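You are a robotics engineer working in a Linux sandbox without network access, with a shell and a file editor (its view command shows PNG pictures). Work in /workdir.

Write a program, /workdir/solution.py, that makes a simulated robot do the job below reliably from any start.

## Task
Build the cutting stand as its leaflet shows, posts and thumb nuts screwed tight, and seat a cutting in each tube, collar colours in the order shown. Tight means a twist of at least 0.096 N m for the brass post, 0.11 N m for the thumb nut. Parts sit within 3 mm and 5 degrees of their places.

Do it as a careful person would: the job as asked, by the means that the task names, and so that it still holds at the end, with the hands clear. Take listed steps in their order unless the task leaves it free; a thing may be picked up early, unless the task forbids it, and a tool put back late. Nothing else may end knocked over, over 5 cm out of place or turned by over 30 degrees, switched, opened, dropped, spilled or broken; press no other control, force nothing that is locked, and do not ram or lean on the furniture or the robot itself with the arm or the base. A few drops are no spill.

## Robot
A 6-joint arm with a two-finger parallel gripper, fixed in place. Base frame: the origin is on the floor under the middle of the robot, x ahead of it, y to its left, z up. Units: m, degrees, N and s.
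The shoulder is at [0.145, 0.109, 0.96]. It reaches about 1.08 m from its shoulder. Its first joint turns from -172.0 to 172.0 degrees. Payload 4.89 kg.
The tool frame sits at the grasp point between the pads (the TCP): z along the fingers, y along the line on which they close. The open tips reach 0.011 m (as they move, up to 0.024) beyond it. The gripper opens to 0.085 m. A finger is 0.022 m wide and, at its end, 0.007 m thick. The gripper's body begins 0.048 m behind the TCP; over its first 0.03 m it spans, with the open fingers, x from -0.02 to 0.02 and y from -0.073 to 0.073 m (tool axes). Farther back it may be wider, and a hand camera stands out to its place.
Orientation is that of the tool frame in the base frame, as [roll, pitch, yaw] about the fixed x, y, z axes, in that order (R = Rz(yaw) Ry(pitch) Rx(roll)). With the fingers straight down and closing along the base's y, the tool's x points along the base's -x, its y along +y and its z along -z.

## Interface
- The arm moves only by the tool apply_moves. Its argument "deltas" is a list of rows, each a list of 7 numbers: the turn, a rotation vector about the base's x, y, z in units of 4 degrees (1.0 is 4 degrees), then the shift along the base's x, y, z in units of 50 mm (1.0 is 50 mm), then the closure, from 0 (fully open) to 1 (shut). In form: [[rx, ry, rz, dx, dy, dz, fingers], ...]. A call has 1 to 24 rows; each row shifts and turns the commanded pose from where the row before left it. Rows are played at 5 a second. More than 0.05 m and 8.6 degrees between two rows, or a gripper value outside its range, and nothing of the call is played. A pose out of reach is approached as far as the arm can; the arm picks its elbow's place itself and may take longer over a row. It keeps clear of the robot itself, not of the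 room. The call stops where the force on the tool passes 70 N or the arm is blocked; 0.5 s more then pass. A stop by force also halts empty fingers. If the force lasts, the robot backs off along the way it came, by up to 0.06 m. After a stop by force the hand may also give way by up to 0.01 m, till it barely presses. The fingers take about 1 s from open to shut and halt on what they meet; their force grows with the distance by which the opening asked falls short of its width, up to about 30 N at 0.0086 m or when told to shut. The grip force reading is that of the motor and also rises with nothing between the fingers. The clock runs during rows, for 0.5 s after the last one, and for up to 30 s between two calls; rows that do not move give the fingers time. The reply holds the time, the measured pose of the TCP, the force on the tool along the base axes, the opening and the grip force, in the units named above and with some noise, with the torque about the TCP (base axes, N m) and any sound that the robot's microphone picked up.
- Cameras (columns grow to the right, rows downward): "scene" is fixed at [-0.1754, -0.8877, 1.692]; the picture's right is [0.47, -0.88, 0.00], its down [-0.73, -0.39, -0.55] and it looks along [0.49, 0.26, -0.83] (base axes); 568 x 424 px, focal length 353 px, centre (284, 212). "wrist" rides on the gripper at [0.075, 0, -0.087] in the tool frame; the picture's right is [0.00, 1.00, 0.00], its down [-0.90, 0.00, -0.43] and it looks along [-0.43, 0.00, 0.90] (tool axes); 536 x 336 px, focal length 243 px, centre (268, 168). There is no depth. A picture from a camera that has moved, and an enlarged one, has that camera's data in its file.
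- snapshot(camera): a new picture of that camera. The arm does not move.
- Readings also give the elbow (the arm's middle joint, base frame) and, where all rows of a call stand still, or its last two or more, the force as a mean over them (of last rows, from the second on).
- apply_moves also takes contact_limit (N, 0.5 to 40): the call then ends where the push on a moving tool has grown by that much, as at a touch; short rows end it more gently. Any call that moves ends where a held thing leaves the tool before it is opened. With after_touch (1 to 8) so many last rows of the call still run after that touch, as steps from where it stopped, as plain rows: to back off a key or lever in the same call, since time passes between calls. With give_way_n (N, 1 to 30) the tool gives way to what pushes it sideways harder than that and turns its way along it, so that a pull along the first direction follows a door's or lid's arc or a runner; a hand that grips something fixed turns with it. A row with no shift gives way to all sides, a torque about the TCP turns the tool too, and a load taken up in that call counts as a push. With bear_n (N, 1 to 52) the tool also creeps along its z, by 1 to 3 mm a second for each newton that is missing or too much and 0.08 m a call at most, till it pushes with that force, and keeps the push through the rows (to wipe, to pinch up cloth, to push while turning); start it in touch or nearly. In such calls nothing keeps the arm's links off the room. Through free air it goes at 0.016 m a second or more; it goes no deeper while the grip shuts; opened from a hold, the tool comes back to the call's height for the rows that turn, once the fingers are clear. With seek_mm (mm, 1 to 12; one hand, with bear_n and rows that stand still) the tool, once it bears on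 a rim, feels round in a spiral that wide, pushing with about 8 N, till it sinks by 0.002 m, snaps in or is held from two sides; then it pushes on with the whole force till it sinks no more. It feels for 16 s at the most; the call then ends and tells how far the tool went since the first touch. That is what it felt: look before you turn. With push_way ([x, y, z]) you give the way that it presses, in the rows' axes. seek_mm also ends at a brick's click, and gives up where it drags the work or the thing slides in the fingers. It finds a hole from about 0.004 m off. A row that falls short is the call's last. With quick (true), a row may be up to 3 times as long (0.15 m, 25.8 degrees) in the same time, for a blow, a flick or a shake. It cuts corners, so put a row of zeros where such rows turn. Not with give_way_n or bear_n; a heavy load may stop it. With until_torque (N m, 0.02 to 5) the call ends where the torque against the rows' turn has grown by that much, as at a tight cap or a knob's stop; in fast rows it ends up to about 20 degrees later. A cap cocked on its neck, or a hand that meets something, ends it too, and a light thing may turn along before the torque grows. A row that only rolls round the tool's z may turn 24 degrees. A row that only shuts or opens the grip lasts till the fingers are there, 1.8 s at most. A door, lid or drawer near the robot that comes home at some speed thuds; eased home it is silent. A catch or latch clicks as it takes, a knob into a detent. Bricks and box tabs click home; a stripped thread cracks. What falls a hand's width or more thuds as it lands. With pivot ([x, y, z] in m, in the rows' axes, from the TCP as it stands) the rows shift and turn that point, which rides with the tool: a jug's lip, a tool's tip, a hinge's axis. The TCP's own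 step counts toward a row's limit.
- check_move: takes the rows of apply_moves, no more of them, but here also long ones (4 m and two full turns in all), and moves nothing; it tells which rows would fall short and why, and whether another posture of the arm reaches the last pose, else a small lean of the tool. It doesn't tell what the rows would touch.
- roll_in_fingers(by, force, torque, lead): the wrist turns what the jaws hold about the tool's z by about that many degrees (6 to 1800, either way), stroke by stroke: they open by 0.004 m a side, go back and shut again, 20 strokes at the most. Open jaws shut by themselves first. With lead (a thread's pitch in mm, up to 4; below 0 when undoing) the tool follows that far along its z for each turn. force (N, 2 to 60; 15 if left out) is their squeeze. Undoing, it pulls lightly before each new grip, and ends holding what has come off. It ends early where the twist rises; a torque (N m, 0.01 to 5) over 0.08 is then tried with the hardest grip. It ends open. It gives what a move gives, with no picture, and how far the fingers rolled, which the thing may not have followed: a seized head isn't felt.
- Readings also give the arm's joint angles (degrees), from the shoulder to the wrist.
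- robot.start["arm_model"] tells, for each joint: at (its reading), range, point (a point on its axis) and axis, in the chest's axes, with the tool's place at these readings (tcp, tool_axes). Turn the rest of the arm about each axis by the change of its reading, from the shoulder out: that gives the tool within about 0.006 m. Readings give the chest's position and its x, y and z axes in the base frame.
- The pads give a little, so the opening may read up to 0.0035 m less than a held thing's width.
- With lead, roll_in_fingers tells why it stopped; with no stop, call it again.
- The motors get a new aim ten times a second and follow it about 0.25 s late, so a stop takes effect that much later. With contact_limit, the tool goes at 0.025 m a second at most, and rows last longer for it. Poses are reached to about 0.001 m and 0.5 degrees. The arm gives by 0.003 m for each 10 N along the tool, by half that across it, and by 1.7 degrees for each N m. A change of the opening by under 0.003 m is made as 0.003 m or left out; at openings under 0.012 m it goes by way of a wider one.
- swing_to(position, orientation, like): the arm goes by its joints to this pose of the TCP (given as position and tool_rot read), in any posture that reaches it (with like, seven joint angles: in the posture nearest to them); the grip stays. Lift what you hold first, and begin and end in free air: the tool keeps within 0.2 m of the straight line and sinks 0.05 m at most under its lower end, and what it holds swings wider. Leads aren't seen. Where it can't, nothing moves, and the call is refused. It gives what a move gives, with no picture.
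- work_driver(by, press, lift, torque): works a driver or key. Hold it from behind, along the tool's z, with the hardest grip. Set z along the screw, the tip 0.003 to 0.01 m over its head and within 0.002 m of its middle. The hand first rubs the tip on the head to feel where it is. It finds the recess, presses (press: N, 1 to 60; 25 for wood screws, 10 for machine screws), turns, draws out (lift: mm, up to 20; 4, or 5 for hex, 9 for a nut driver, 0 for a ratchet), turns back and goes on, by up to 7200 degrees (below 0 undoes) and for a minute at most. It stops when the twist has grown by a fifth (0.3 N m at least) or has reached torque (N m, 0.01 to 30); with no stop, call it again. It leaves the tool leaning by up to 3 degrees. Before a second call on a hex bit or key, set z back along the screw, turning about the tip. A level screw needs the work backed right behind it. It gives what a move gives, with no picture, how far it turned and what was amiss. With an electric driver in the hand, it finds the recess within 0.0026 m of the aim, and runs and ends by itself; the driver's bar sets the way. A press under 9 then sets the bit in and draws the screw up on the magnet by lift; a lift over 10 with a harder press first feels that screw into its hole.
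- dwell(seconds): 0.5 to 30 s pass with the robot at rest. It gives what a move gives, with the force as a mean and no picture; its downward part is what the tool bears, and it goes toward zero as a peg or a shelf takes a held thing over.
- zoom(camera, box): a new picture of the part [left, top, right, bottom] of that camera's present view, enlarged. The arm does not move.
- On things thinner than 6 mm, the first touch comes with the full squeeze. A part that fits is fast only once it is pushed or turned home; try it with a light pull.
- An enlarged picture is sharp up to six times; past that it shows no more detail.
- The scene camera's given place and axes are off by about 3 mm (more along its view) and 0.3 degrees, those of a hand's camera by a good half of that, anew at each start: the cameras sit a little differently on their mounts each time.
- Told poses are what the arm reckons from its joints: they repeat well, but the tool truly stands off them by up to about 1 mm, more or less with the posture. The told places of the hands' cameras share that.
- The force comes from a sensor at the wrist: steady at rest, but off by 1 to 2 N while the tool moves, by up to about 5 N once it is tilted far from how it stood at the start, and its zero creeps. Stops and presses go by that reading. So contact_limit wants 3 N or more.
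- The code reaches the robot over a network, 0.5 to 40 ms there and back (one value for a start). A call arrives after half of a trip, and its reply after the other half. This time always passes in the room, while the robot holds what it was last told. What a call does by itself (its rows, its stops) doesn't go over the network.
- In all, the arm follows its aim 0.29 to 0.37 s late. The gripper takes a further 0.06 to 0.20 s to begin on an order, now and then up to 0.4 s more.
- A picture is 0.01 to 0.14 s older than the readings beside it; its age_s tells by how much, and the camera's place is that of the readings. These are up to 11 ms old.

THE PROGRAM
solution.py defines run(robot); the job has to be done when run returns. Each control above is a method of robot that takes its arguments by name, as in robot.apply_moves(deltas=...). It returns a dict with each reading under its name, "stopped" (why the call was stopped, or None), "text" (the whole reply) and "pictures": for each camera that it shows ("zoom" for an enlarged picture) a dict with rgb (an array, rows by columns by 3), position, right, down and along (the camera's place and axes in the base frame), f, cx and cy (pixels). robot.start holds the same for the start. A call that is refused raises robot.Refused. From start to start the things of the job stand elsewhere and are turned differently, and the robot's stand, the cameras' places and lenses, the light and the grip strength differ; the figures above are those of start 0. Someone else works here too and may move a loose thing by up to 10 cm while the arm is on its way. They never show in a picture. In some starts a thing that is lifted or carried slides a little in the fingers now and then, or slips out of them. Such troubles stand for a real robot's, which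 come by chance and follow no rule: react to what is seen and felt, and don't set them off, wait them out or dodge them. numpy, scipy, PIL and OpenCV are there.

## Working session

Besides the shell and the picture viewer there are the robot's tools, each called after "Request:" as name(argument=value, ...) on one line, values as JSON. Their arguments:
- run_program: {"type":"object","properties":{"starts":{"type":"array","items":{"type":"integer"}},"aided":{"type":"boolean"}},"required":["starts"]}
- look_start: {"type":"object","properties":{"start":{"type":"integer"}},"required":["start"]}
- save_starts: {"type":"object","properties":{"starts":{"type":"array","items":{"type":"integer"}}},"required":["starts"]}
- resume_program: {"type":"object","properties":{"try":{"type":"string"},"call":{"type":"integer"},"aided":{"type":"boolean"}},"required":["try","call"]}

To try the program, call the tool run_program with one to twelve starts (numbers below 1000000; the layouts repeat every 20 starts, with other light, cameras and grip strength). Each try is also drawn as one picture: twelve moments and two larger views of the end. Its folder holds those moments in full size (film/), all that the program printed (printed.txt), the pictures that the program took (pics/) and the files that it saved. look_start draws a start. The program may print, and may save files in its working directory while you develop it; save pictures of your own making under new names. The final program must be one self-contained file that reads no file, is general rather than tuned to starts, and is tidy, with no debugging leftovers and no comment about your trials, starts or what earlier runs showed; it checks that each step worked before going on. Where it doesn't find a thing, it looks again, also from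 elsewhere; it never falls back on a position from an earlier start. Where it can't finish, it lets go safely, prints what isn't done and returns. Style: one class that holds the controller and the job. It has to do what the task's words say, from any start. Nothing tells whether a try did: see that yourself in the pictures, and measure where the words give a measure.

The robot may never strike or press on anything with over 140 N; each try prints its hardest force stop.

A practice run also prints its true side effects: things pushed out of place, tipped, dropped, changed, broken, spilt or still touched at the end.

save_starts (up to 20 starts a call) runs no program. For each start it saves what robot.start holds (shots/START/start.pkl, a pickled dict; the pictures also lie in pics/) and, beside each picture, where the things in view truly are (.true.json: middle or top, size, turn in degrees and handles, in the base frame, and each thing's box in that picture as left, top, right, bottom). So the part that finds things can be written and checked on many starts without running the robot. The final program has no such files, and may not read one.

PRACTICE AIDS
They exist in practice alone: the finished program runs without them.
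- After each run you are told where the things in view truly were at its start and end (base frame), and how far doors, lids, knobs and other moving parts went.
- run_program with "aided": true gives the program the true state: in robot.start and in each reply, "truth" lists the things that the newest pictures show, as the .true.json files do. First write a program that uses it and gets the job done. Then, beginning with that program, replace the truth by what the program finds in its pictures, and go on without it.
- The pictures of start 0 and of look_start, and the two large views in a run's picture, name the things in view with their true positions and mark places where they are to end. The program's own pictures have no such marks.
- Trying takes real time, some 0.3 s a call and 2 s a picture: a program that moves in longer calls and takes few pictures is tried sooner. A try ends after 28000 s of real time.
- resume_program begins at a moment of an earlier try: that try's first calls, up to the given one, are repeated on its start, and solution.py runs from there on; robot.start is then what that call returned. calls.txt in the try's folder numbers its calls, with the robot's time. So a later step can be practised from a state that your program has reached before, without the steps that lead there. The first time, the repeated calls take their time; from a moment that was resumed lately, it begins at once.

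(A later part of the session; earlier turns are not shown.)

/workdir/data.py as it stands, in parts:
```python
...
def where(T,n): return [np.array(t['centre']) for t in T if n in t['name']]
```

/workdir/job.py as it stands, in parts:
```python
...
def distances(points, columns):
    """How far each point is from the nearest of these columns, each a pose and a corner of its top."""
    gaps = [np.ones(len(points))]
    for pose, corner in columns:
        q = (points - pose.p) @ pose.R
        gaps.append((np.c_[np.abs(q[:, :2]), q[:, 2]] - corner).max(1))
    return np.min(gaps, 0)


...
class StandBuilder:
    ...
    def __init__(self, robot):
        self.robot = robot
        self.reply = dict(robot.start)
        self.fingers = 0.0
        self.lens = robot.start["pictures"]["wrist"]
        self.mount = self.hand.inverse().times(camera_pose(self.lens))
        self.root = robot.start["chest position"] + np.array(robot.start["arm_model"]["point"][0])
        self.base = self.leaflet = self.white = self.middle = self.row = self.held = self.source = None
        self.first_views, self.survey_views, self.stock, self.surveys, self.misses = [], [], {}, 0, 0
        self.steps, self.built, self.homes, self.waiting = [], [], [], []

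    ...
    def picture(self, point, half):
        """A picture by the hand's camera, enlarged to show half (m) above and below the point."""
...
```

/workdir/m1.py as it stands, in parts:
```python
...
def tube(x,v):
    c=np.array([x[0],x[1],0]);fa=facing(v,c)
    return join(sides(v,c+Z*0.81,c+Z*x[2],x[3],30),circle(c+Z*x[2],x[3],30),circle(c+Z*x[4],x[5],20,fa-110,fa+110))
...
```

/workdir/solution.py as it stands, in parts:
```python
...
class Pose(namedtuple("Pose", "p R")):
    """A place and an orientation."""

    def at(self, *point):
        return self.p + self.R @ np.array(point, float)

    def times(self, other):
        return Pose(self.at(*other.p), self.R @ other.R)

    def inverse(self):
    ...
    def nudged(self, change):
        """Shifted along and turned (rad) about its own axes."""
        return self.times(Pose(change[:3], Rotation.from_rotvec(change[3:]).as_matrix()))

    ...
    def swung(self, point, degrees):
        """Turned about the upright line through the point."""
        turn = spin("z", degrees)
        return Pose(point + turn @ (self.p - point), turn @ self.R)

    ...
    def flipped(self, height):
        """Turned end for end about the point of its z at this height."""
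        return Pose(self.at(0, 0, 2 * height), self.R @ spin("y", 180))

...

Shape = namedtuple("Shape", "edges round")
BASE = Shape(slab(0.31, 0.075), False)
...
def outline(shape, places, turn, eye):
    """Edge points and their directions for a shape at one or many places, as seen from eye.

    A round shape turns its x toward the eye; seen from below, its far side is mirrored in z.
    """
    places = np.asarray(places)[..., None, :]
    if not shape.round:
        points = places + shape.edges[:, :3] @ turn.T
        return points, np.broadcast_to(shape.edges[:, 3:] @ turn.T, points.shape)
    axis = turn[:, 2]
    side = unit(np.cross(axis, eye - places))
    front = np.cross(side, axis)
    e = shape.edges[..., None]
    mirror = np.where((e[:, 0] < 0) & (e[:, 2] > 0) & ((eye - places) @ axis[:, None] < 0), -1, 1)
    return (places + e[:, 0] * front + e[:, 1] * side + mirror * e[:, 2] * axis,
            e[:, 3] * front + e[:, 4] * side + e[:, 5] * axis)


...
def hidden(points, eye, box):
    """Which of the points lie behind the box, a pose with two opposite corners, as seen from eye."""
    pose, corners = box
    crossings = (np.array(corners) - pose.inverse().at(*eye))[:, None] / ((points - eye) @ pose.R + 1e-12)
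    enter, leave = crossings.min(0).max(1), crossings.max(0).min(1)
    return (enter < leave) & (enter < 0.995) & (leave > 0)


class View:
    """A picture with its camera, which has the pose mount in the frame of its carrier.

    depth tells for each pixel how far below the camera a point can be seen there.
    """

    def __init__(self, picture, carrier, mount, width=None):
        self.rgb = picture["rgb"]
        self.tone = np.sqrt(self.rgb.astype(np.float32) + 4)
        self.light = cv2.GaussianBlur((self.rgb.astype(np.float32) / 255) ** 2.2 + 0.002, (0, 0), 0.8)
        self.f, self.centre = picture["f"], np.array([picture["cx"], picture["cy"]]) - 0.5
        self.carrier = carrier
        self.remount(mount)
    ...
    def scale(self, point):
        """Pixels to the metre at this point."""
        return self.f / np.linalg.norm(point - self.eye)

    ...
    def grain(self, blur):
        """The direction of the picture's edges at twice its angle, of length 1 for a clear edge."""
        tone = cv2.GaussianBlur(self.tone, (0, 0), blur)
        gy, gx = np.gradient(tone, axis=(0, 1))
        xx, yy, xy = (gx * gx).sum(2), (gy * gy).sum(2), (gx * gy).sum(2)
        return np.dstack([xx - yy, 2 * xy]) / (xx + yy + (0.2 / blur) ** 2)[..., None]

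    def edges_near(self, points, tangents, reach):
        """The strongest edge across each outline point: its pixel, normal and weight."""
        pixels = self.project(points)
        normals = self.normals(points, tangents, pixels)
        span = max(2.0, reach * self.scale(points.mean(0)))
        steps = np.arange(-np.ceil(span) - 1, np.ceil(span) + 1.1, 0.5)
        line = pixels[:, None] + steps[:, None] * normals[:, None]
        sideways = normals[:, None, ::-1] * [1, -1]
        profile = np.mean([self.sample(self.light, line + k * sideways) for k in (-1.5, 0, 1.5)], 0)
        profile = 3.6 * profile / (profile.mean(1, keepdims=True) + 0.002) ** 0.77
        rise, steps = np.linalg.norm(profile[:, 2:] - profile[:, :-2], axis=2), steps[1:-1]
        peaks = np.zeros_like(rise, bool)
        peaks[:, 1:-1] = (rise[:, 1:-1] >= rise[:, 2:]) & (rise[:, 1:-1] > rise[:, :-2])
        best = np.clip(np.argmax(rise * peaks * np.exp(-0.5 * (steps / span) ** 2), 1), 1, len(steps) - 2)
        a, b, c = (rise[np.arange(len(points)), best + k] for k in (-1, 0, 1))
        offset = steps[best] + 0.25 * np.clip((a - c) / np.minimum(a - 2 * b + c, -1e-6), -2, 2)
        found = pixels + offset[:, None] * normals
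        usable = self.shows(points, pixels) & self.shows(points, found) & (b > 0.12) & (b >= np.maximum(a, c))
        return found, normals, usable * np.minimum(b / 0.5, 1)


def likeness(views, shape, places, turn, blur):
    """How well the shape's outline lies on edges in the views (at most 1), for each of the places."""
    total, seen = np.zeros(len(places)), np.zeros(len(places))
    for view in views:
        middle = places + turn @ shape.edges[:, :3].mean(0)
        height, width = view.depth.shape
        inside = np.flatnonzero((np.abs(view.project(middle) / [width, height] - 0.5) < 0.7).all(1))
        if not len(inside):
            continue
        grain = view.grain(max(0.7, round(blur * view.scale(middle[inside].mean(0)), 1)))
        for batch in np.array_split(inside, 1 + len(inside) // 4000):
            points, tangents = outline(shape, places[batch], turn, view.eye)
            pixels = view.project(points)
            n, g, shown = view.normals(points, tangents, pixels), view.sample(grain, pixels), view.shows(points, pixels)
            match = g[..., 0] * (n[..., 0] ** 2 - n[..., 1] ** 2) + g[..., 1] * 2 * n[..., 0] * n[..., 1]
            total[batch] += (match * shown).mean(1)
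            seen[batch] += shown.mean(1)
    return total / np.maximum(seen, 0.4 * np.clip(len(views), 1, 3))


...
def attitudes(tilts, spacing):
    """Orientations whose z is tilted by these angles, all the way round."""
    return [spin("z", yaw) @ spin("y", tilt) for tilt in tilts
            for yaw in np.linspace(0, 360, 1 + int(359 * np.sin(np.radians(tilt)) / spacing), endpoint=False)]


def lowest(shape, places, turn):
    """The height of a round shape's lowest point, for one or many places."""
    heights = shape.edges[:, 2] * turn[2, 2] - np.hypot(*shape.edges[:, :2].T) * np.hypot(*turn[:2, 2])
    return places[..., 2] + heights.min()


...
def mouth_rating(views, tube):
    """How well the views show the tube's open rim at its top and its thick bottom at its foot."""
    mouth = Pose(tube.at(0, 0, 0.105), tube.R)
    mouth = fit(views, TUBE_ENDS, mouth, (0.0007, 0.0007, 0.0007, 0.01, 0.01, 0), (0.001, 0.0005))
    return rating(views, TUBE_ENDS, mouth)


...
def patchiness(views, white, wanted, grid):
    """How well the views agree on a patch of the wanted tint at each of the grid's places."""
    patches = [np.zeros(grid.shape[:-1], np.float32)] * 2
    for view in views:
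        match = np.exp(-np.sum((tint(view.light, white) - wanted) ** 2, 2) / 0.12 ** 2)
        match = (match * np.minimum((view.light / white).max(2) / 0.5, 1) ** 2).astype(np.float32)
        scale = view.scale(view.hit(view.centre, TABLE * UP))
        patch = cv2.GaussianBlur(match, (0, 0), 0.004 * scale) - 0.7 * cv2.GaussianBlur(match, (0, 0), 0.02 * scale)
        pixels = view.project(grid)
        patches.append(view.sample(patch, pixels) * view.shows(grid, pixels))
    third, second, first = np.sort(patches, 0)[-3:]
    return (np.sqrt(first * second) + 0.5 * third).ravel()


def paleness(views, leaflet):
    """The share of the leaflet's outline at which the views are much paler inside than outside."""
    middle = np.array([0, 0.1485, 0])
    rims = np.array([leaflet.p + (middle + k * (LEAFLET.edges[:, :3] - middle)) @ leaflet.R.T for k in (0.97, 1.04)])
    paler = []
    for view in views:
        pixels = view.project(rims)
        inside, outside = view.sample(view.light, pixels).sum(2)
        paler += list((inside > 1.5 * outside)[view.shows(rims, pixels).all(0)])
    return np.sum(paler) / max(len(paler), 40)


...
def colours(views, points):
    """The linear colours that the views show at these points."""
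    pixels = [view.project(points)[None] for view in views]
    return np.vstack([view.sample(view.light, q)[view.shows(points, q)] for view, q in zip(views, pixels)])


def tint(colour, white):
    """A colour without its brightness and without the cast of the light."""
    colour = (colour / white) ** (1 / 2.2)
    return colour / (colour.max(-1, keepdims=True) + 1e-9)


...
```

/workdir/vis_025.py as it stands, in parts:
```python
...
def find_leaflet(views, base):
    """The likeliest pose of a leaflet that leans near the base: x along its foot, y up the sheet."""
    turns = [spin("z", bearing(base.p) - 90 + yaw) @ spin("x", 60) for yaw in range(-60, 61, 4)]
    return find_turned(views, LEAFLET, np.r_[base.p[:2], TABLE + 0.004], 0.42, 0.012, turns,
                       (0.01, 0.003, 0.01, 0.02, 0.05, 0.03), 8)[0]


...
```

```bash
cd /workdir; awk 'length>120{print FILENAME":"FNR": "$0}' vis.py job.py | grep -v "self.note"; python -m pyflakes --version 2>/dev/null; python -m pycodestyle --version 2>/dev/null; python -m black --version 2>/dev/null; python -V
```

```text
vis.py:440:     found += ranked(views, LEAFLET, [fit(views, LEAFLET, Pose(pose.at(x, 0, 0), pose.R), slack, (0.012, 0.006, 0.003, 0.0015))
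job.py:21: POSTS = Kind("post", POST, FALLEN_POST, np.vstack([flanks(0.005, 0.01, 0.06, 6) + (0.0075, 0, 0, 0, 0, 0), arc(0.0065, 0.07, -120, 120, count=12)]),
job.py:23: NUTS = Kind("thumb nut", NUT, FALLEN_NUT, np.vstack([arc(0.008, 0.016), arc(0.01, 0.005, count=10), arc(0.013, 0.01, -60, 60, count=10)]),
job.py:63:     heights, xs, ys = np.transpose([(-0.19, 0.045, 0.045), (-0.09, 0.04, 0.045), (-0.075, 0.02, 0.066), (-0.045, 0.02, 0.066),
job.py:146:         """How far hand and wrist are from coming too near the known things; the fingers count if their opening is given."""
job.py:152:         columns += [(pose, (0.031, 0.026, 0.025 * (kind is TUBES))) for kind, pose in self.homes if kind in (TUBES, CUTTINGS)]
job.py:348:                 for view in self.look(base.at(0, -0.0375, -0.011), base.yaw + np.array([90, 65, 115]), distance, 35, 0.06):
job.py:363:         spots = np.array([[(x + 0.0137 * k + dx, y - 0.00194 * k + dy, 0) for x, y in ((-0.0776, 0.0752), (0.0229, 0.081))
job.py:453:         hands = [Pose(base.at(x, 0, z), tool(heading)) for x in STUDS for z in (0.064, 0.135) for heading in range(0, 360, 30)]
job.py:538:             self.homes += [(kind, pose.turned(self.row * (kind is not RAILS))) for pose in self.candidates(kind, colour)[:count]]
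job.py:566:             pose = Pose(next((found.p for _, found in find_upright(views, kind.shape, pose.p, 0.008, 1, 0.001)), pose.p),
job.py:579:         headings = guess.yaw + np.array([0, 180, 90, -90]) if kind is CUTTINGS else azimuth + np.array([50, 0, -50, -100])
job.py:646:         score, moved = ranked([view], shape, [fit([view], shape, guess, (0.0003, 0.0005, 0.002, 0, 0.03 * (kind is RAILS), 0))
job.py:690:         grid = np.array([floor_grid(np.r_[centre[:2], TABLE + z], radius, 0.004) for z in np.arange(0.009, 0.135, 0.006)])
job.py:793:         outskirts = np.array(list(product([0], (-0.022, 0, 0.022), np.arange(kind.low - 0.015, kind.high + 0.02, 0.012))))
job.py:802:                     and self.free_table(ground[::2]) and all(next(self.final_holds(step, stray), None) for stray in strays)):
job.py:809:         if not (self.travel(hand.raised(0.15)) and not self.feel(hand.p[2] + 0.04) and self.seize(kind, part, hand, 0.04)):
job.py:864:             if score > 0.28 and all(np.linalg.norm(pose.at(0, 0, step.kind.middle) - other.at(0, 0, step.kind.middle)) > 0.03
job.py:883:             yaws = [side + aside for aside in (0, 15, -15, 30, -30, 45, -45) for side in (90, -90)] * (inside.tilt > 124)
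job.py:899:         turns = list(takewhile(lambda hand: self.feasible(hand) and (hand.tilt > 143 or self.clearance(hand) > 0), turns))
job.py:990:                               heading + np.array([45, -45, 20, -20]), 0.22, slant, 0.17 if step.kind is RAILS else 0.055, 2)
job.py:1029:         over_seat, over_source = (np.linalg.norm((point - pose.p)[:2]) < 0.04 for pose in (self.seat(step), self.source))
Python 3.13.15
```

```bash
cd /workdir && cat > vis.py <<'E'
"""Build the cutting stand: posts, rail, thumb nuts, tubes, then the cuttings in the leaflet's order.

Things are found by fitting their outlines to pictures from the hand's camera. Each part is lowered by feel,
and is looked at in the fingers and in its place. Lengths are in m and angles in degrees unless said otherwise.
"""
from collections import Counter, namedtuple
from copy import copy
from dataclasses import dataclass
from functools import lru_cache
from itertools import chain, islice, permutations, product, takewhile

import cv2
import numpy as np
from scipy.ndimage import maximum_filter
from scipy.optimize import least_squares
from scipy.spatial import ConvexHull
from scipy.spatial.transform import Rotation

UP = np.array([0.0, 0.0, 1.0])
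DOWN = np.diag([-1.0, 1.0, -1.0])   # the hand with its fingers straight down
TABLE = 0.75                        # height of the table's top
CLEAR = TABLE + 0.185               # height above all parts, loose or built in
TIP = 0.024                         # from the TCP to the ends of the nearly shut fingers
PAD = 0.011                         # half a finger's width
STUDS = (-0.141, 0.141)             # along the base, from left to right
WELLS = (-0.1, -0.05, 0.0, 0.05, 0.1)
TIGHT = 0.135                       # N m that a post or nut has to resist
IN_PLACE = 0.0025                   # how far from its seat a part may be seen
SQUEEZE = 0.0185                    # the opening asked round a foam collar
STEEP = 143                         # a hand whose tilt is less than this leans steeply
COLLARS = ("yellow", "white", "red", "blue", "orange")
TINTS = {"yellow": (1, 0.85, 0.36), "white": (1, 0.97, 0.96), "red": (1, 0.43, 0.4), "blue": (0.52, 0.65, 1),
         "orange": (1, 0.58, 0.3), "brass": (1, 0.73, 0.27), "glass": (0.77, 0.98, 0.94)}


# Geometry

def unit(v):
    return v / (np.linalg.norm(v, axis=-1, keepdims=True) + 1e-12)


def spin(axis, degrees):
    return Rotation.from_euler(axis, degrees, degrees=True).as_matrix()


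def bearing(v):
    return float(np.degrees(np.arctan2(v[1], v[0])))


def wrap(degrees):
    return (degrees + 180) % 360 - 180


class Pose(namedtuple("Pose", "p R")):
    """A place and an orientation."""

    def at(self, *point):
        return self.p + self.R @ np.array(point, float)

    def times(self, other):
        return Pose(self.at(*other.p), self.R @ other.R)

    def inverse(self):
        return Pose(-self.R.T @ self.p, self.R.T)

    def nudged(self, change):
        """Shifted along and turned (rad) about its own axes."""
        return self.times(Pose(change[:3], Rotation.from_rotvec(change[3:]).as_matrix()))

    def turned(self, degrees):
        return Pose(self.p, self.R @ spin("z", degrees))

    def swung(self, point, degrees):
        """Turned about the upright line through the point."""
        turn = spin("z", degrees)
        return Pose(point + turn @ (self.p - point), turn @ self.R)

    def raised(self, height):
        return Pose(self.p + height * UP, self.R)

    def flipped(self, height):
        """Turned end for end about the point of its z at this height."""
        return Pose(self.at(0, 0, 2 * height), self.R @ spin("y", 180))

    @property
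    def yaw(self):
        return bearing(self.R[:, 0])

    @property
    def tilt(self):
        return float(np.degrees(np.arccos(np.clip(self.R[2, 2], -1, 1))))


def floor_grid(centre, radius, step):
    offsets = np.arange(-round(radius / step), round(radius / step) + 1) * step
    x, y = np.meshgrid(offsets, offsets, indexing="ij")
    return centre + np.dstack([x, y, 0 * x])


def attitudes(tilts, spacing):
    """Orientations whose z is tilted by these angles, all the way round."""
    return [spin("z", yaw) @ spin("y", tilt) for tilt in tilts
            for yaw in np.linspace(0, 360, 1 + int(359 * np.sin(np.radians(tilt)) / spacing), endpoint=False)]


def distances(points, columns):
    """How far each point is from the nearest of these columns, each a pose and a corner of its top."""
    gaps = [np.ones(len(points))]
    for pose, corner in columns:
        q = (points - pose.p) @ pose.R
        gaps.append((np.c_[np.abs(q[:, :2]), q[:, 2]] - corner).max(1))
    return np.min(gaps, 0)


def hidden(points, eye, box):
    """Which of the points lie behind the box, a pose with two opposite corners, as seen from eye."""
    pose, corners = box
    crossings = (np.array(corners) - pose.inverse().at(*eye))[:, None] / ((points - eye) @ pose.R + 1e-12)
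    enter, leave = crossings.min(0).max(1), crossings.max(0).min(1)
    return (enter < leave) & (enter < 0.995) & (leave > 0)


# The things' outlines: each row of edges is a point and the direction of the edge there

Shape = namedtuple("Shape", "edges round")


def arc(radius, z, start=-180, end=180, x=0.0, count=16):
    a = np.radians(start + (np.arange(count) + 0.5) * (end - start) / count)
    c, s, o = np.cos(a), np.sin(a), np.zeros(count)
    return np.c_[x + radius * c, radius * s, z + o, -s, c, o]


def stroke(a, b, count):
    a, b = np.array(a, float), np.array(b, float)
    along = (np.arange(count)[:, None] + 0.5) / count
    return np.c_[a + along * (b - a), np.tile(unit(b - a), (count, 1))]


def flanks(radius, low, high, count, x=0.0):
    return np.vstack([stroke((x, y, low), (x, y, high), count) for y in (-radius, radius)])


def drum(radius, half, count):
    return np.vstack([flanks(radius, 0.001 - half, half - 0.001, count), arc(radius, -half, -90, 90, count=8),
                      arc(radius, half)])


def round_shape(*pieces):
    return Shape(np.vstack(pieces), True)


def slab(length, width):
    x, y, corner = length / 2, width / 2, 0.008
    return Shape(np.vstack([arc(0.0143, 0, x=well) for well in WELLS]
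                           + [stroke((corner - x, s * y, 0), (x - corner, s * y, 0), 24) for s in (-1, 1)]
                           + [stroke((s * x, corner - y, 0), (s * x, y - corner, 0), 8) for s in (-1, 1)]), False)


BASE = slab(0.31, 0.075)
HOLE = Shape(arc(0.0143, 0), False)
LEAFLET = Shape(np.vstack([stroke((-0.205, y, 0), (0.205, y, 0), 20) for y in (0, 0.297)]
                          + [stroke((x, 0.005, 0), (x, 0.292, 0), 20) for x in (-0.21, 0.21)]), False)
NUT_NECK = round_shape(arc(0.008, 0), arc(0.0038, 0, count=10))
TUBE_ENDS = round_shape(arc(0.0125, 0, count=24), arc(0.0115, -0.099), arc(0.0105, -0.105, count=8))


@dataclass(eq=False)
class Kind:
    """What the job knows of a kind of part. Heights count from the part's origin."""

    name: str
    width: float            # between the fingers
    half: tuple             # of its length and breadth
    low: float              # height of its foot
    middle: float           # height of the middle of its body
    high: float             # height of its top
    tips: float             # height of the fingertips in a grip
    slide: float            # how far it can slide down in that grip and still be held
    rest: float             # its origin over the base's top, as it waits in its holder
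    lift: float             # how far up it is free of that holder
    seat: float             # its origin over the base's top, when built in
    entry: float            # how far it goes into its seat
    thread: float           # how much of that is screwed
    sure: float             # the least rating of its outline in a close look
    shape: Shape            # its outline when upright
    fallen: Shape = None    # its outline, about its middle, when it lies
    skin: Shape = None      # points that have its colour

    @property
    def bounds(self):
        return (-self.half[0], -self.half[1], self.low), (*self.half, self.high)

    def centred(self, turn):
        """The outline, about its middle, that it shows in this orientation."""
        return self.fallen if turn[2, 2] < 0.85 else round_shape(self.shape.edges - (0, 0, self.middle, 0, 0, 0))


POST = Kind(
    "post", width=0.018, half=(0.009, 0.009), low=0.0, middle=0.035, high=0.091, tips=0.04, slide=0.05,
    rest=0.002, lift=0.03, seat=0.0, entry=0.012, thread=0.004, sure=0.6,
    shape=round_shape(flanks(0.009, 0.004, 0.066, 14), arc(0.009, 0, -70, 70, count=8),
                      arc(0.009, 0.07, -140, 140, count=12), flanks(0.003, 0.076, 0.089, 4)),
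    fallen=round_shape(drum(0.009, 0.035, 14), flanks(0.003, 0.038, 0.055, 6)),
    skin=round_shape(flanks(0.005, 0.01, 0.06, 6, x=0.0075), arc(0.0065, 0.07, -120, 120, count=12)))
RAIL = Kind(
    "rail", width=0.044, half=(0.155, 0.022), low=-0.012, middle=0.0, high=0.0, tips=-0.017, slide=0.016,
    rest=0.022, lift=0.03, seat=0.082, entry=0.021, thread=0.0, sure=0.6, shape=slab(0.31, 0.044))
NUT = Kind(
    "thumb nut", width=0.026, half=(0.013, 0.013), low=0.0, middle=0.0105, high=0.016, tips=0.004, slide=0.011,
    rest=0.002, lift=0.03, seat=0.082, entry=0.009, thread=0.006, sure=0.5,
    shape=round_shape(arc(0.012, 0.016, count=24), arc(0.0127, 0.0058, -70, 70, count=10)),
    fallen=round_shape(drum(0.0126, 0.0051, 4), arc(0.008, -0.0105, -90, 90, count=8), flanks(0.008, -0.01, -0.007, 2)),
    skin=round_shape(arc(0.008, 0.016), arc(0.01, 0.005, count=10), arc(0.013, 0.01, -60, 60, count=10)))
TUBE = Kind(
    "tube", width=0.027, half=(0.0135, 0.0135), low=0.0, middle=0.0525, high=0.105, tips=0.092, slide=0.012,
    rest=0.002, lift=0.115, seat=-0.008, entry=0.09, thread=0.0, sure=0.57,
    shape=round_shape(flanks(0.0135, 0.035, 0.1, 12), arc(0.0135, 0.105, count=24)),
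    fallen=round_shape(flanks(0.0127, -0.046, 0.046, 14), arc(0.0115, -0.052, -90, 90, count=8), arc(0.0115, 0.052)),
    skin=round_shape(flanks(0.007, 0.01, 0.095, 8, x=0.0115)))
CUTTING = Kind(
    "cutting", width=0.03, half=(0.015, 0.03), low=-0.066, middle=0.006, high=0.055, tips=0.002, slide=0.008,
    rest=0.077, lift=0.13, seat=0.097, entry=0.066, thread=0.0, sure=0.4,
    shape=round_shape(flanks(0.015, 0.001, 0.011, 3), arc(0.015, 0, -85, 85, count=14), arc(0.0148, 0.012, count=24)),
    fallen=round_shape(drum(0.015, 0.006, 3), flanks(0.0105, -0.014, -0.008, 2), arc(0.0105, -0.0145, -90, 90, count=6),
                       flanks(0.002, -0.06, -0.02, 7)),
    skin=round_shape(arc(0.015, 0.0065, -70, 70), arc(0.012, 0.013, -90, 90)))
SQUEEZED_COLLAR = round_shape(CUTTING.shape.edges * (1, 0.75, 1, 1, 0.75, 1))


def outline(shape, places, turn, eye):
    """Edge points and their directions for a shape at one or many places, as seen from eye.

    A round shape turns its x toward the eye; seen from below, its far side is mirrored in z.
    """
    places = np.asarray(places)[..., None, :]
    if not shape.round:
        points = places + shape.edges[:, :3] @ turn.T
        return points, np.broadcast_to(shape.edges[:, 3:] @ turn.T, points.shape)
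    axis = turn[:, 2]
    side = unit(np.cross(axis, eye - places))
    front = np.cross(side, axis)
    e = shape.edges[..., None]
    mirror = np.where((e[:, 0] < 0) & (e[:, 2] > 0) & ((eye - places) @ axis[:, None] < 0), -1, 1)
    return (places + e[:, 0] * front + e[:, 1] * side + mirror * e[:, 2] * axis,
            e[:, 3] * front + e[:, 4] * side + e[:, 5] * axis)


def lowest(shape, places, turn):
    """The height of a round shape's lowest point, for one or many places."""
    heights = shape.edges[:, 2] * turn[2, 2] - np.hypot(*shape.edges[:, :2].T) * np.hypot(*turn[:2, 2])
    return places[..., 2] + heights.min()


# Pictures

def camera_pose(picture):
    u, _, vt = np.linalg.svd([picture["right"], picture["down"], picture["along"]])
    return Pose(np.array(picture["position"], float), (u @ vt).T)


class View:
    """A picture with its camera, which has the pose mount in the frame of its carrier.

    depth tells for each pixel how far below the camera a point can be seen there.
    """

    def __init__(self, picture, carrier, mount, opening=None):
        self.rgb = picture["rgb"]
        self.tone = np.sqrt(self.rgb.astype(np.float32) + 4)
        self.light = cv2.GaussianBlur((self.rgb.astype(np.float32) / 255) ** 2.2 + 0.002, (0, 0), 0.8)
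        self.f, self.centre = picture["f"], np.array([picture["cx"], picture["cy"]]) - 0.5
        self.carrier = carrier
        self.remount(mount)
        self.depth = np.zeros(self.rgb.shape[:2], np.float32)
        self.depth[3:-3, 3:-3] = 9
        if opening is not None:
            self.hide_fingers(opening)

    def remount(self, mount):
        self.mount = mount
        self.eye, self.axes = self.carrier.times(mount)

    def hide_fingers(self, opening):
        y, z = opening / 2 - 0.0005, np.interp(opening, [0.03, 0.045, 0.06, 0.085], [0.026, 0.024, 0.021, 0.013])
        solids = [[(0.012, y, z), (0.012, y + 0.014, z), (0.016, y, -0.048), (0.016, y + 0.03, z - 0.036)],
                  [(0.02, y, z - 0.044), (0.016, y + 0.032, z - 0.032), (0.02, y, -0.07), (0.02, 0.085, -0.062)],
                  [(0.022, 0, -0.055), (0.022, 0.04, -0.055), (0.035, 0, -0.07)]]
        for solid, side in product(solids, (-1, 1)):
            self.hide([self.carrier.at(s * a, side * b, c) for a, b, c in solid for s in (-1, 1)], 0)

    def hide(self, corners, depth):
        pixels = np.clip(self.project(np.array(corners)), -2e4, 2e4).astype(np.int32)
        self.depth = np.minimum(self.depth, cv2.fillConvexPoly(self.depth.copy(), cv2.convexHull(pixels), depth))

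    def project(self, points):
        q = (points - self.eye) @ self.axes
        return self.centre + self.f * q[..., :2] / np.maximum(q[..., 2:], 1e-3)

    def normals(self, points, tangents, pixels):
        return unit(self.project(points + 1e-4 * tangents) - pixels)[..., ::-1] * [1, -1]

    def aim(self):
        """The point of the table that the camera looks at."""
        return self.eye + self.axes[:, 2] * (TABLE - self.eye[2]) / self.axes[2, 2]

    def sample(self, image, pixels):
        grid = np.clip(pixels, -9, 9999).astype(np.float32).reshape(-1, pixels.shape[-2], 2)
        values = cv2.remap(image, grid, None, cv2.INTER_LINEAR)
        return values.reshape(pixels.shape[:-1] + image.shape[2:])

    def shows(self, points, pixels):
        return self.sample(self.depth, pixels) > np.abs(self.eye[2] - points[..., 2])

    def scale(self, point):
        """Pixels to the metre at this point."""
        return self.f / np.linalg.norm(point - self.eye)

    @lru_cache(16)
    def grain(self, blur):
        """The direction of the picture's edges at twice its angle, of length 1 for a clear edge."""
        tone = cv2.GaussianBlur(self.tone, (0, 0), blur)
        gy, gx = np.gradient(tone, axis=(0, 1))
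        xx, yy, xy = (gx * gx).sum(2), (gy * gy).sum(2), (gx * gy).sum(2)
        return np.dstack([xx - yy, 2 * xy]) / (xx + yy + (0.2 / blur) ** 2)[..., None]

    def edges_near(self, points, tangents, reach):
        """The strongest edge across each outline point: its pixel, normal and weight."""
        pixels = self.project(points)
        normals = self.normals(points, tangents, pixels)
        span = max(2.0, reach * self.scale(points.mean(0)))
        steps = np.arange(-np.ceil(span) - 1, np.ceil(span) + 1.1, 0.5)
        line = pixels[:, None] + steps[:, None] * normals[:, None]
        sideways = normals[:, None, ::-1] * [1, -1]
        profile = np.mean([self.sample(self.light, line + k * sideways) for k in (-1.5, 0, 1.5)], 0)
        profile = 3.6 * profile / (profile.mean(1, keepdims=True) + 0.002) ** 0.77
        rise, steps = np.linalg.norm(profile[:, 2:] - profile[:, :-2], axis=2), steps[1:-1]
        peaks = np.zeros_like(rise, bool)
        peaks[:, 1:-1] = (rise[:, 1:-1] >= rise[:, 2:]) & (rise[:, 1:-1] > rise[:, :-2])
        best = np.clip(np.argmax(rise * peaks * np.exp(-0.5 * (steps / span) ** 2), 1), 1, len(steps) - 2)
        a, b, c = (rise[np.arange(len(points)), best + k] for k in (-1, 0, 1))
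        offset = steps[best] + 0.25 * np.clip((a - c) / np.minimum(a - 2 * b + c, -1e-6), -2, 2)
        found = pixels + offset[:, None] * normals
        usable = self.shows(points, pixels) & self.shows(points, found) & (b > 0.12) & (b >= np.maximum(a, c))
        return found, normals, usable * np.minimum(b / 0.5, 1)


def colours(views, points):
    """The linear colours that the views show at these points."""
    pixels = [view.project(points)[None] for view in views]
    return np.vstack([view.sample(view.light, q)[view.shows(points, q)] for view, q in zip(views, pixels)])


def tint(colour, white):
    """A colour without its brightness and without the cast of the light."""
    colour = (colour / white) ** (1 / 2.2)
    return colour / (colour.max(-1, keepdims=True) + 1e-9)


def patchiness(views, white, wanted, grid):
    """How well the views agree on a patch of the wanted tint at each of the grid's places."""
    patches = [np.zeros(grid.shape[:-1], np.float32)] * 2
    for view in views:
        match = np.exp(-np.sum((tint(view.light, white) - wanted) ** 2, 2) / 0.12 ** 2)
        match = (match * np.minimum((view.light / white).max(2) / 0.5, 1) ** 2).astype(np.float32)
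        scale = view.scale(view.aim())
        patch = cv2.GaussianBlur(match, (0, 0), 0.004 * scale) - 0.7 * cv2.GaussianBlur(match, (0, 0), 0.02 * scale)
        pixels = view.project(grid)
        patches.append(view.sample(patch, pixels) * view.shows(grid, pixels))
    third, second, first = np.sort(patches, 0)[-3:]
    return (np.sqrt(np.maximum(first * second, 0)) + 0.5 * third).ravel()


# Finding outlines in pictures; what is found comes as pairs of a rating and a pose

def likeness(views, shape, places, turn, blur):
    """How well the shape's outline lies on edges in the views (at most 1), for each of the places."""
    total, seen = np.zeros(len(places)), np.zeros(len(places))
    for view in views:
        middle = places + turn @ shape.edges[:, :3].mean(0)
        height, width = view.depth.shape
        inside = np.flatnonzero((np.abs(view.project(middle) / [width, height] - 0.5) < 0.7).all(1))
        if not len(inside):
            continue
        grain = view.grain(max(0.7, round(blur * view.scale(middle[inside].mean(0)), 1)))
        for batch in np.array_split(inside, 1 + len(inside) // 4000):
            points, tangents = outline(shape, places[batch], turn, view.eye)
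            pixels = view.project(points)
            n, g, shown = view.normals(points, tangents, pixels), view.sample(grain, pixels), view.shows(points, pixels)
            match = g[..., 0] * (n[..., 0] ** 2 - n[..., 1] ** 2) + g[..., 1] * 2 * n[..., 0] * n[..., 1]
            total[batch] += (match * shown).mean(1)
            seen[batch] += shown.mean(1)
    return total / np.maximum(seen, 0.4 * np.clip(len(views), 1, 3))


def rating(views, shape, pose):
    return float(likeness(views, shape, pose.p[None], pose.R, 0.0005)[0])


def best_first(found):
    return sorted(found, key=lambda item: -item[0])


def ranked(views, shape, poses):
    return best_first((rating(views, shape, pose), pose) for pose in poses)


def summits(scores, spacing, count):
    tops = np.argwhere((scores == maximum_filter(scores, 2 * spacing + 1)) & (scores > 0))
    return [tuple(i) for i in sorted(tops, key=lambda i: -scores[tuple(i)])[:count]]


def fit(views, shape, pose, slack, reaches=(0.003, 0.0015, 0.0008, 0.0005), mount=(0,) * 6):
    """Move the pose till the outline lies on edges, which are sought within each of the reaches in turn.

    slack is the expected error along and about the pose's axes (m, rad). mount is the same for the
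    camera's seat, and the views are left corrected by what is found for it.
    """
    slack = np.r_[slack, mount]
    free, seat = np.flatnonzero(slack), views[0].mount

    def moved(x):
        change = np.zeros(12)
        change[free] = x * slack[free]
        for view in views if any(mount) else ():
            view.remount(seat.nudged(change[6:]))
        return pose.nudged(change[:6])

    def misfit(x, edges):
        trial = moved(x)
        return np.concatenate([((view.project(outline(shape, *trial, view.eye)[0]) - pixels) * normals).sum(1) * weights
                               for view, (pixels, normals, weights) in zip(views, edges)] + [0.5 * x])

    best = np.zeros(len(free))
    for reach in reaches:
        now = moved(best)
        found = [view.edges_near(*outline(shape, *now, view.eye), reach) for view in views]
        best = least_squares(misfit, best, args=(found,), loss="cauchy", f_scale=max(0.5, 600 * reach), max_nfev=12).x
    return moved(best)


def find_slabs(views, shape, centre, radius, count=3, step=0.003):
    """The likeliest level poses of a slab with five holes."""
    grid = floor_grid(centre, radius, step)
    holes = likeness(views, HOLE, grid.reshape(-1, 3), np.eye(3), step / 2).reshape(grid.shape[:2])
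    yaws = np.arange(0, 180, 1.5)
    rows = np.array([sum(cv2.warpAffine(holes, np.c_[np.eye(2), well / step * spin("z", yaw)[1::-1, 0]], holes.shape)
                         for well in WELLS) for yaw in yaws])
    poses = [fit(views, shape, Pose(grid[i], spin("z", yaws[rows[:, i[0], i[1]].argmax()])),
                 (0.01, 0.01, 0.003, 0, 0, 0.05), (0.005, 0.003, 0.0015))
             for i in summits(rows.max(0), 8, count + 2)]
    return ranked(views, shape, poses)[:count]


def find_upright(views, shape, centre, radius, count, step=0.002):
    """The likeliest places of an upright round part."""
    grid = floor_grid(centre, radius, step)
    scores = likeness(views, shape, grid.reshape(-1, 3), np.eye(3), step / 2).reshape(grid.shape[:2])
    poses = [fit(views, shape, Pose(grid[i], np.eye(3)), (0.003, 0.003, 0, 0, 0, 0), (step, step / 2, 0.0006))
             for i in summits(scores, int(0.012 / step), count + 2)]
    return ranked(views, shape, poses)[:count]


def find_turned(views, shape, centre, radius, step, turns, slack, count):
    """The likeliest poses of a shape that may have any of these orientations."""
    grid = floor_grid(centre, radius, step)
    scores = np.array([likeness(views, shape, grid.reshape(-1, 3), turn, step / 2).reshape(grid.shape[:2])
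                       for turn in turns])
    poses = [fit(views, shape, Pose(grid[i, j], turns[k]), slack, (step, step / 2, step / 4, step / 8))
             for k, i, j in summits(scores, 2, count)]
    return ranked(views, shape, poses)


def find_tumbled(views, kind, places, count):
    """The likeliest poses of a round part at any tilt with its middle at these places, one to a spot."""
    turns = attitudes((0, 20, 45, 73, 90, 107, 135, 179), 15)
    shapes, axes = [kind.centred(turn) for turn in turns], np.array(turns)[:, :, 2]
    scores = np.zeros((len(turns), len(places)))
    for k, turn in enumerate(turns):
        possible = lowest(shapes[k], places, turn) > TABLE - 0.005
        odds = 0.85 if 0.1 < abs(turn[2, 2]) < 0.99 else 1
        scores[k, possible] = odds * likeness(views, shapes[k], places[possible], turn, 0.002)
    found = []
    while len(found) < count and scores.max(initial=0) > 0.1:
        spot = np.linalg.norm(places - places[scores.max(0).argmax()], axis=1) < 0.022
        near, fits, tried = scores * spot, [], []
        while near.max() > 0.5 * scores.max():
            k, i = np.unravel_index(near.argmax(), near.shape)
            tilted_alike = np.abs(axes[:, 2] - axes[k, 2]) < 0.01
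            near[tilted_alike & ((axes @ axes[k] > 0.85) | tilted_alike[tried].any())] = 0
            tried.append(k)
            pose = fit(views, shapes[k], Pose(places[i], turns[k]), (0.003, 0.003, 0.003, 0.1, 0.1, 0),
                       (0.005, 0.003, 0.0015, 0.0008, 0.0005))
            fits.append((rating(views, shapes[k], pose) * (lowest(shapes[k], *pose) > TABLE - 0.005),
                         Pose(pose.at(0, 0, -kind.middle), pose.R)))
        found.append(best_first(fits)[0])
        scores[:, spot] = 0
    return best_first(found)


def mouth_rating(views, tube):
    """How well the views show the tube's open rim at its top and its thick bottom at its foot."""
    mouth = Pose(tube.at(0, 0, TUBE.high), tube.R)
    mouth = fit(views, TUBE_ENDS, mouth, (0.0007, 0.0007, 0.0007, 0.01, 0.01, 0), (0.001, 0.0005))
    return rating(views, TUBE_ENDS, mouth)


def upended(views, nut):
    """The pose of the nut as standing on its cap if the views show its neck on top, else None."""
    for _, neck in find_upright(views, NUT_NECK, nut.at(0, 0, NUT.middle) + NUT.middle * UP, 0.006, 1, 0.001):
        neck = fit(views, NUT_NECK, neck, (0.002, 0.002, 0.002, 0, 0, 0), (0.002, 0.001, 0.0005))
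        if rating(views, NUT_NECK, neck) > 0.42:
            return neck.flipped(0)
    return None


def paleness(views, leaflet):
    """The share of the leaflet's outline at which the views are much paler inside than outside."""
    middle = LEAFLET.edges[:, :3].mean(0)
    rims = np.array([leaflet.p + (middle + k * (LEAFLET.edges[:, :3] - middle)) @ leaflet.R.T for k in (0.97, 1.04)])
    paler = []
    for view in views:
        pixels = view.project(rims)
        inside, outside = view.sample(view.light, pixels).sum(2)
        paler += list((inside > 1.5 * outside)[view.shows(rims, pixels).all(0)])
    return np.sum(paler) / max(len(paler), 40)


def find_leaflet(views, base):
    """The likeliest pose of a leaflet that leans near the base: x along its foot, y up the sheet."""
    turns = [spin("z", bearing(base.p) - 90 + yaw) @ spin("x", 60) for yaw in range(-60, 61, 4)]
    slack = (0.01, 0.003, 0.01, 0.02, 0.05, 0.03)
    found = find_turned(views, LEAFLET, np.r_[base.p[:2], TABLE + 0.004], 0.42, 0.012, turns, slack, 8)
    by_one_panel = [Pose(pose.at(x, 0, 0), pose.R) for _, pose in found[:2] for x in (-0.11, -0.1, 0.1, 0.11)]
    found += ranked(views, LEAFLET, [fit(views, LEAFLET, pose, slack, (0.012, 0.006, 0.003, 0.0015))
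                                     for pose in by_one_panel])
    return max((((score + paleness(views, pose)) / 2, pose) for score, pose in found),
               key=lambda item: item[0], default=(0.0, None))
E
sed -n '/^    def take(/,$p' job.py | wc -l
```

```text
525
```

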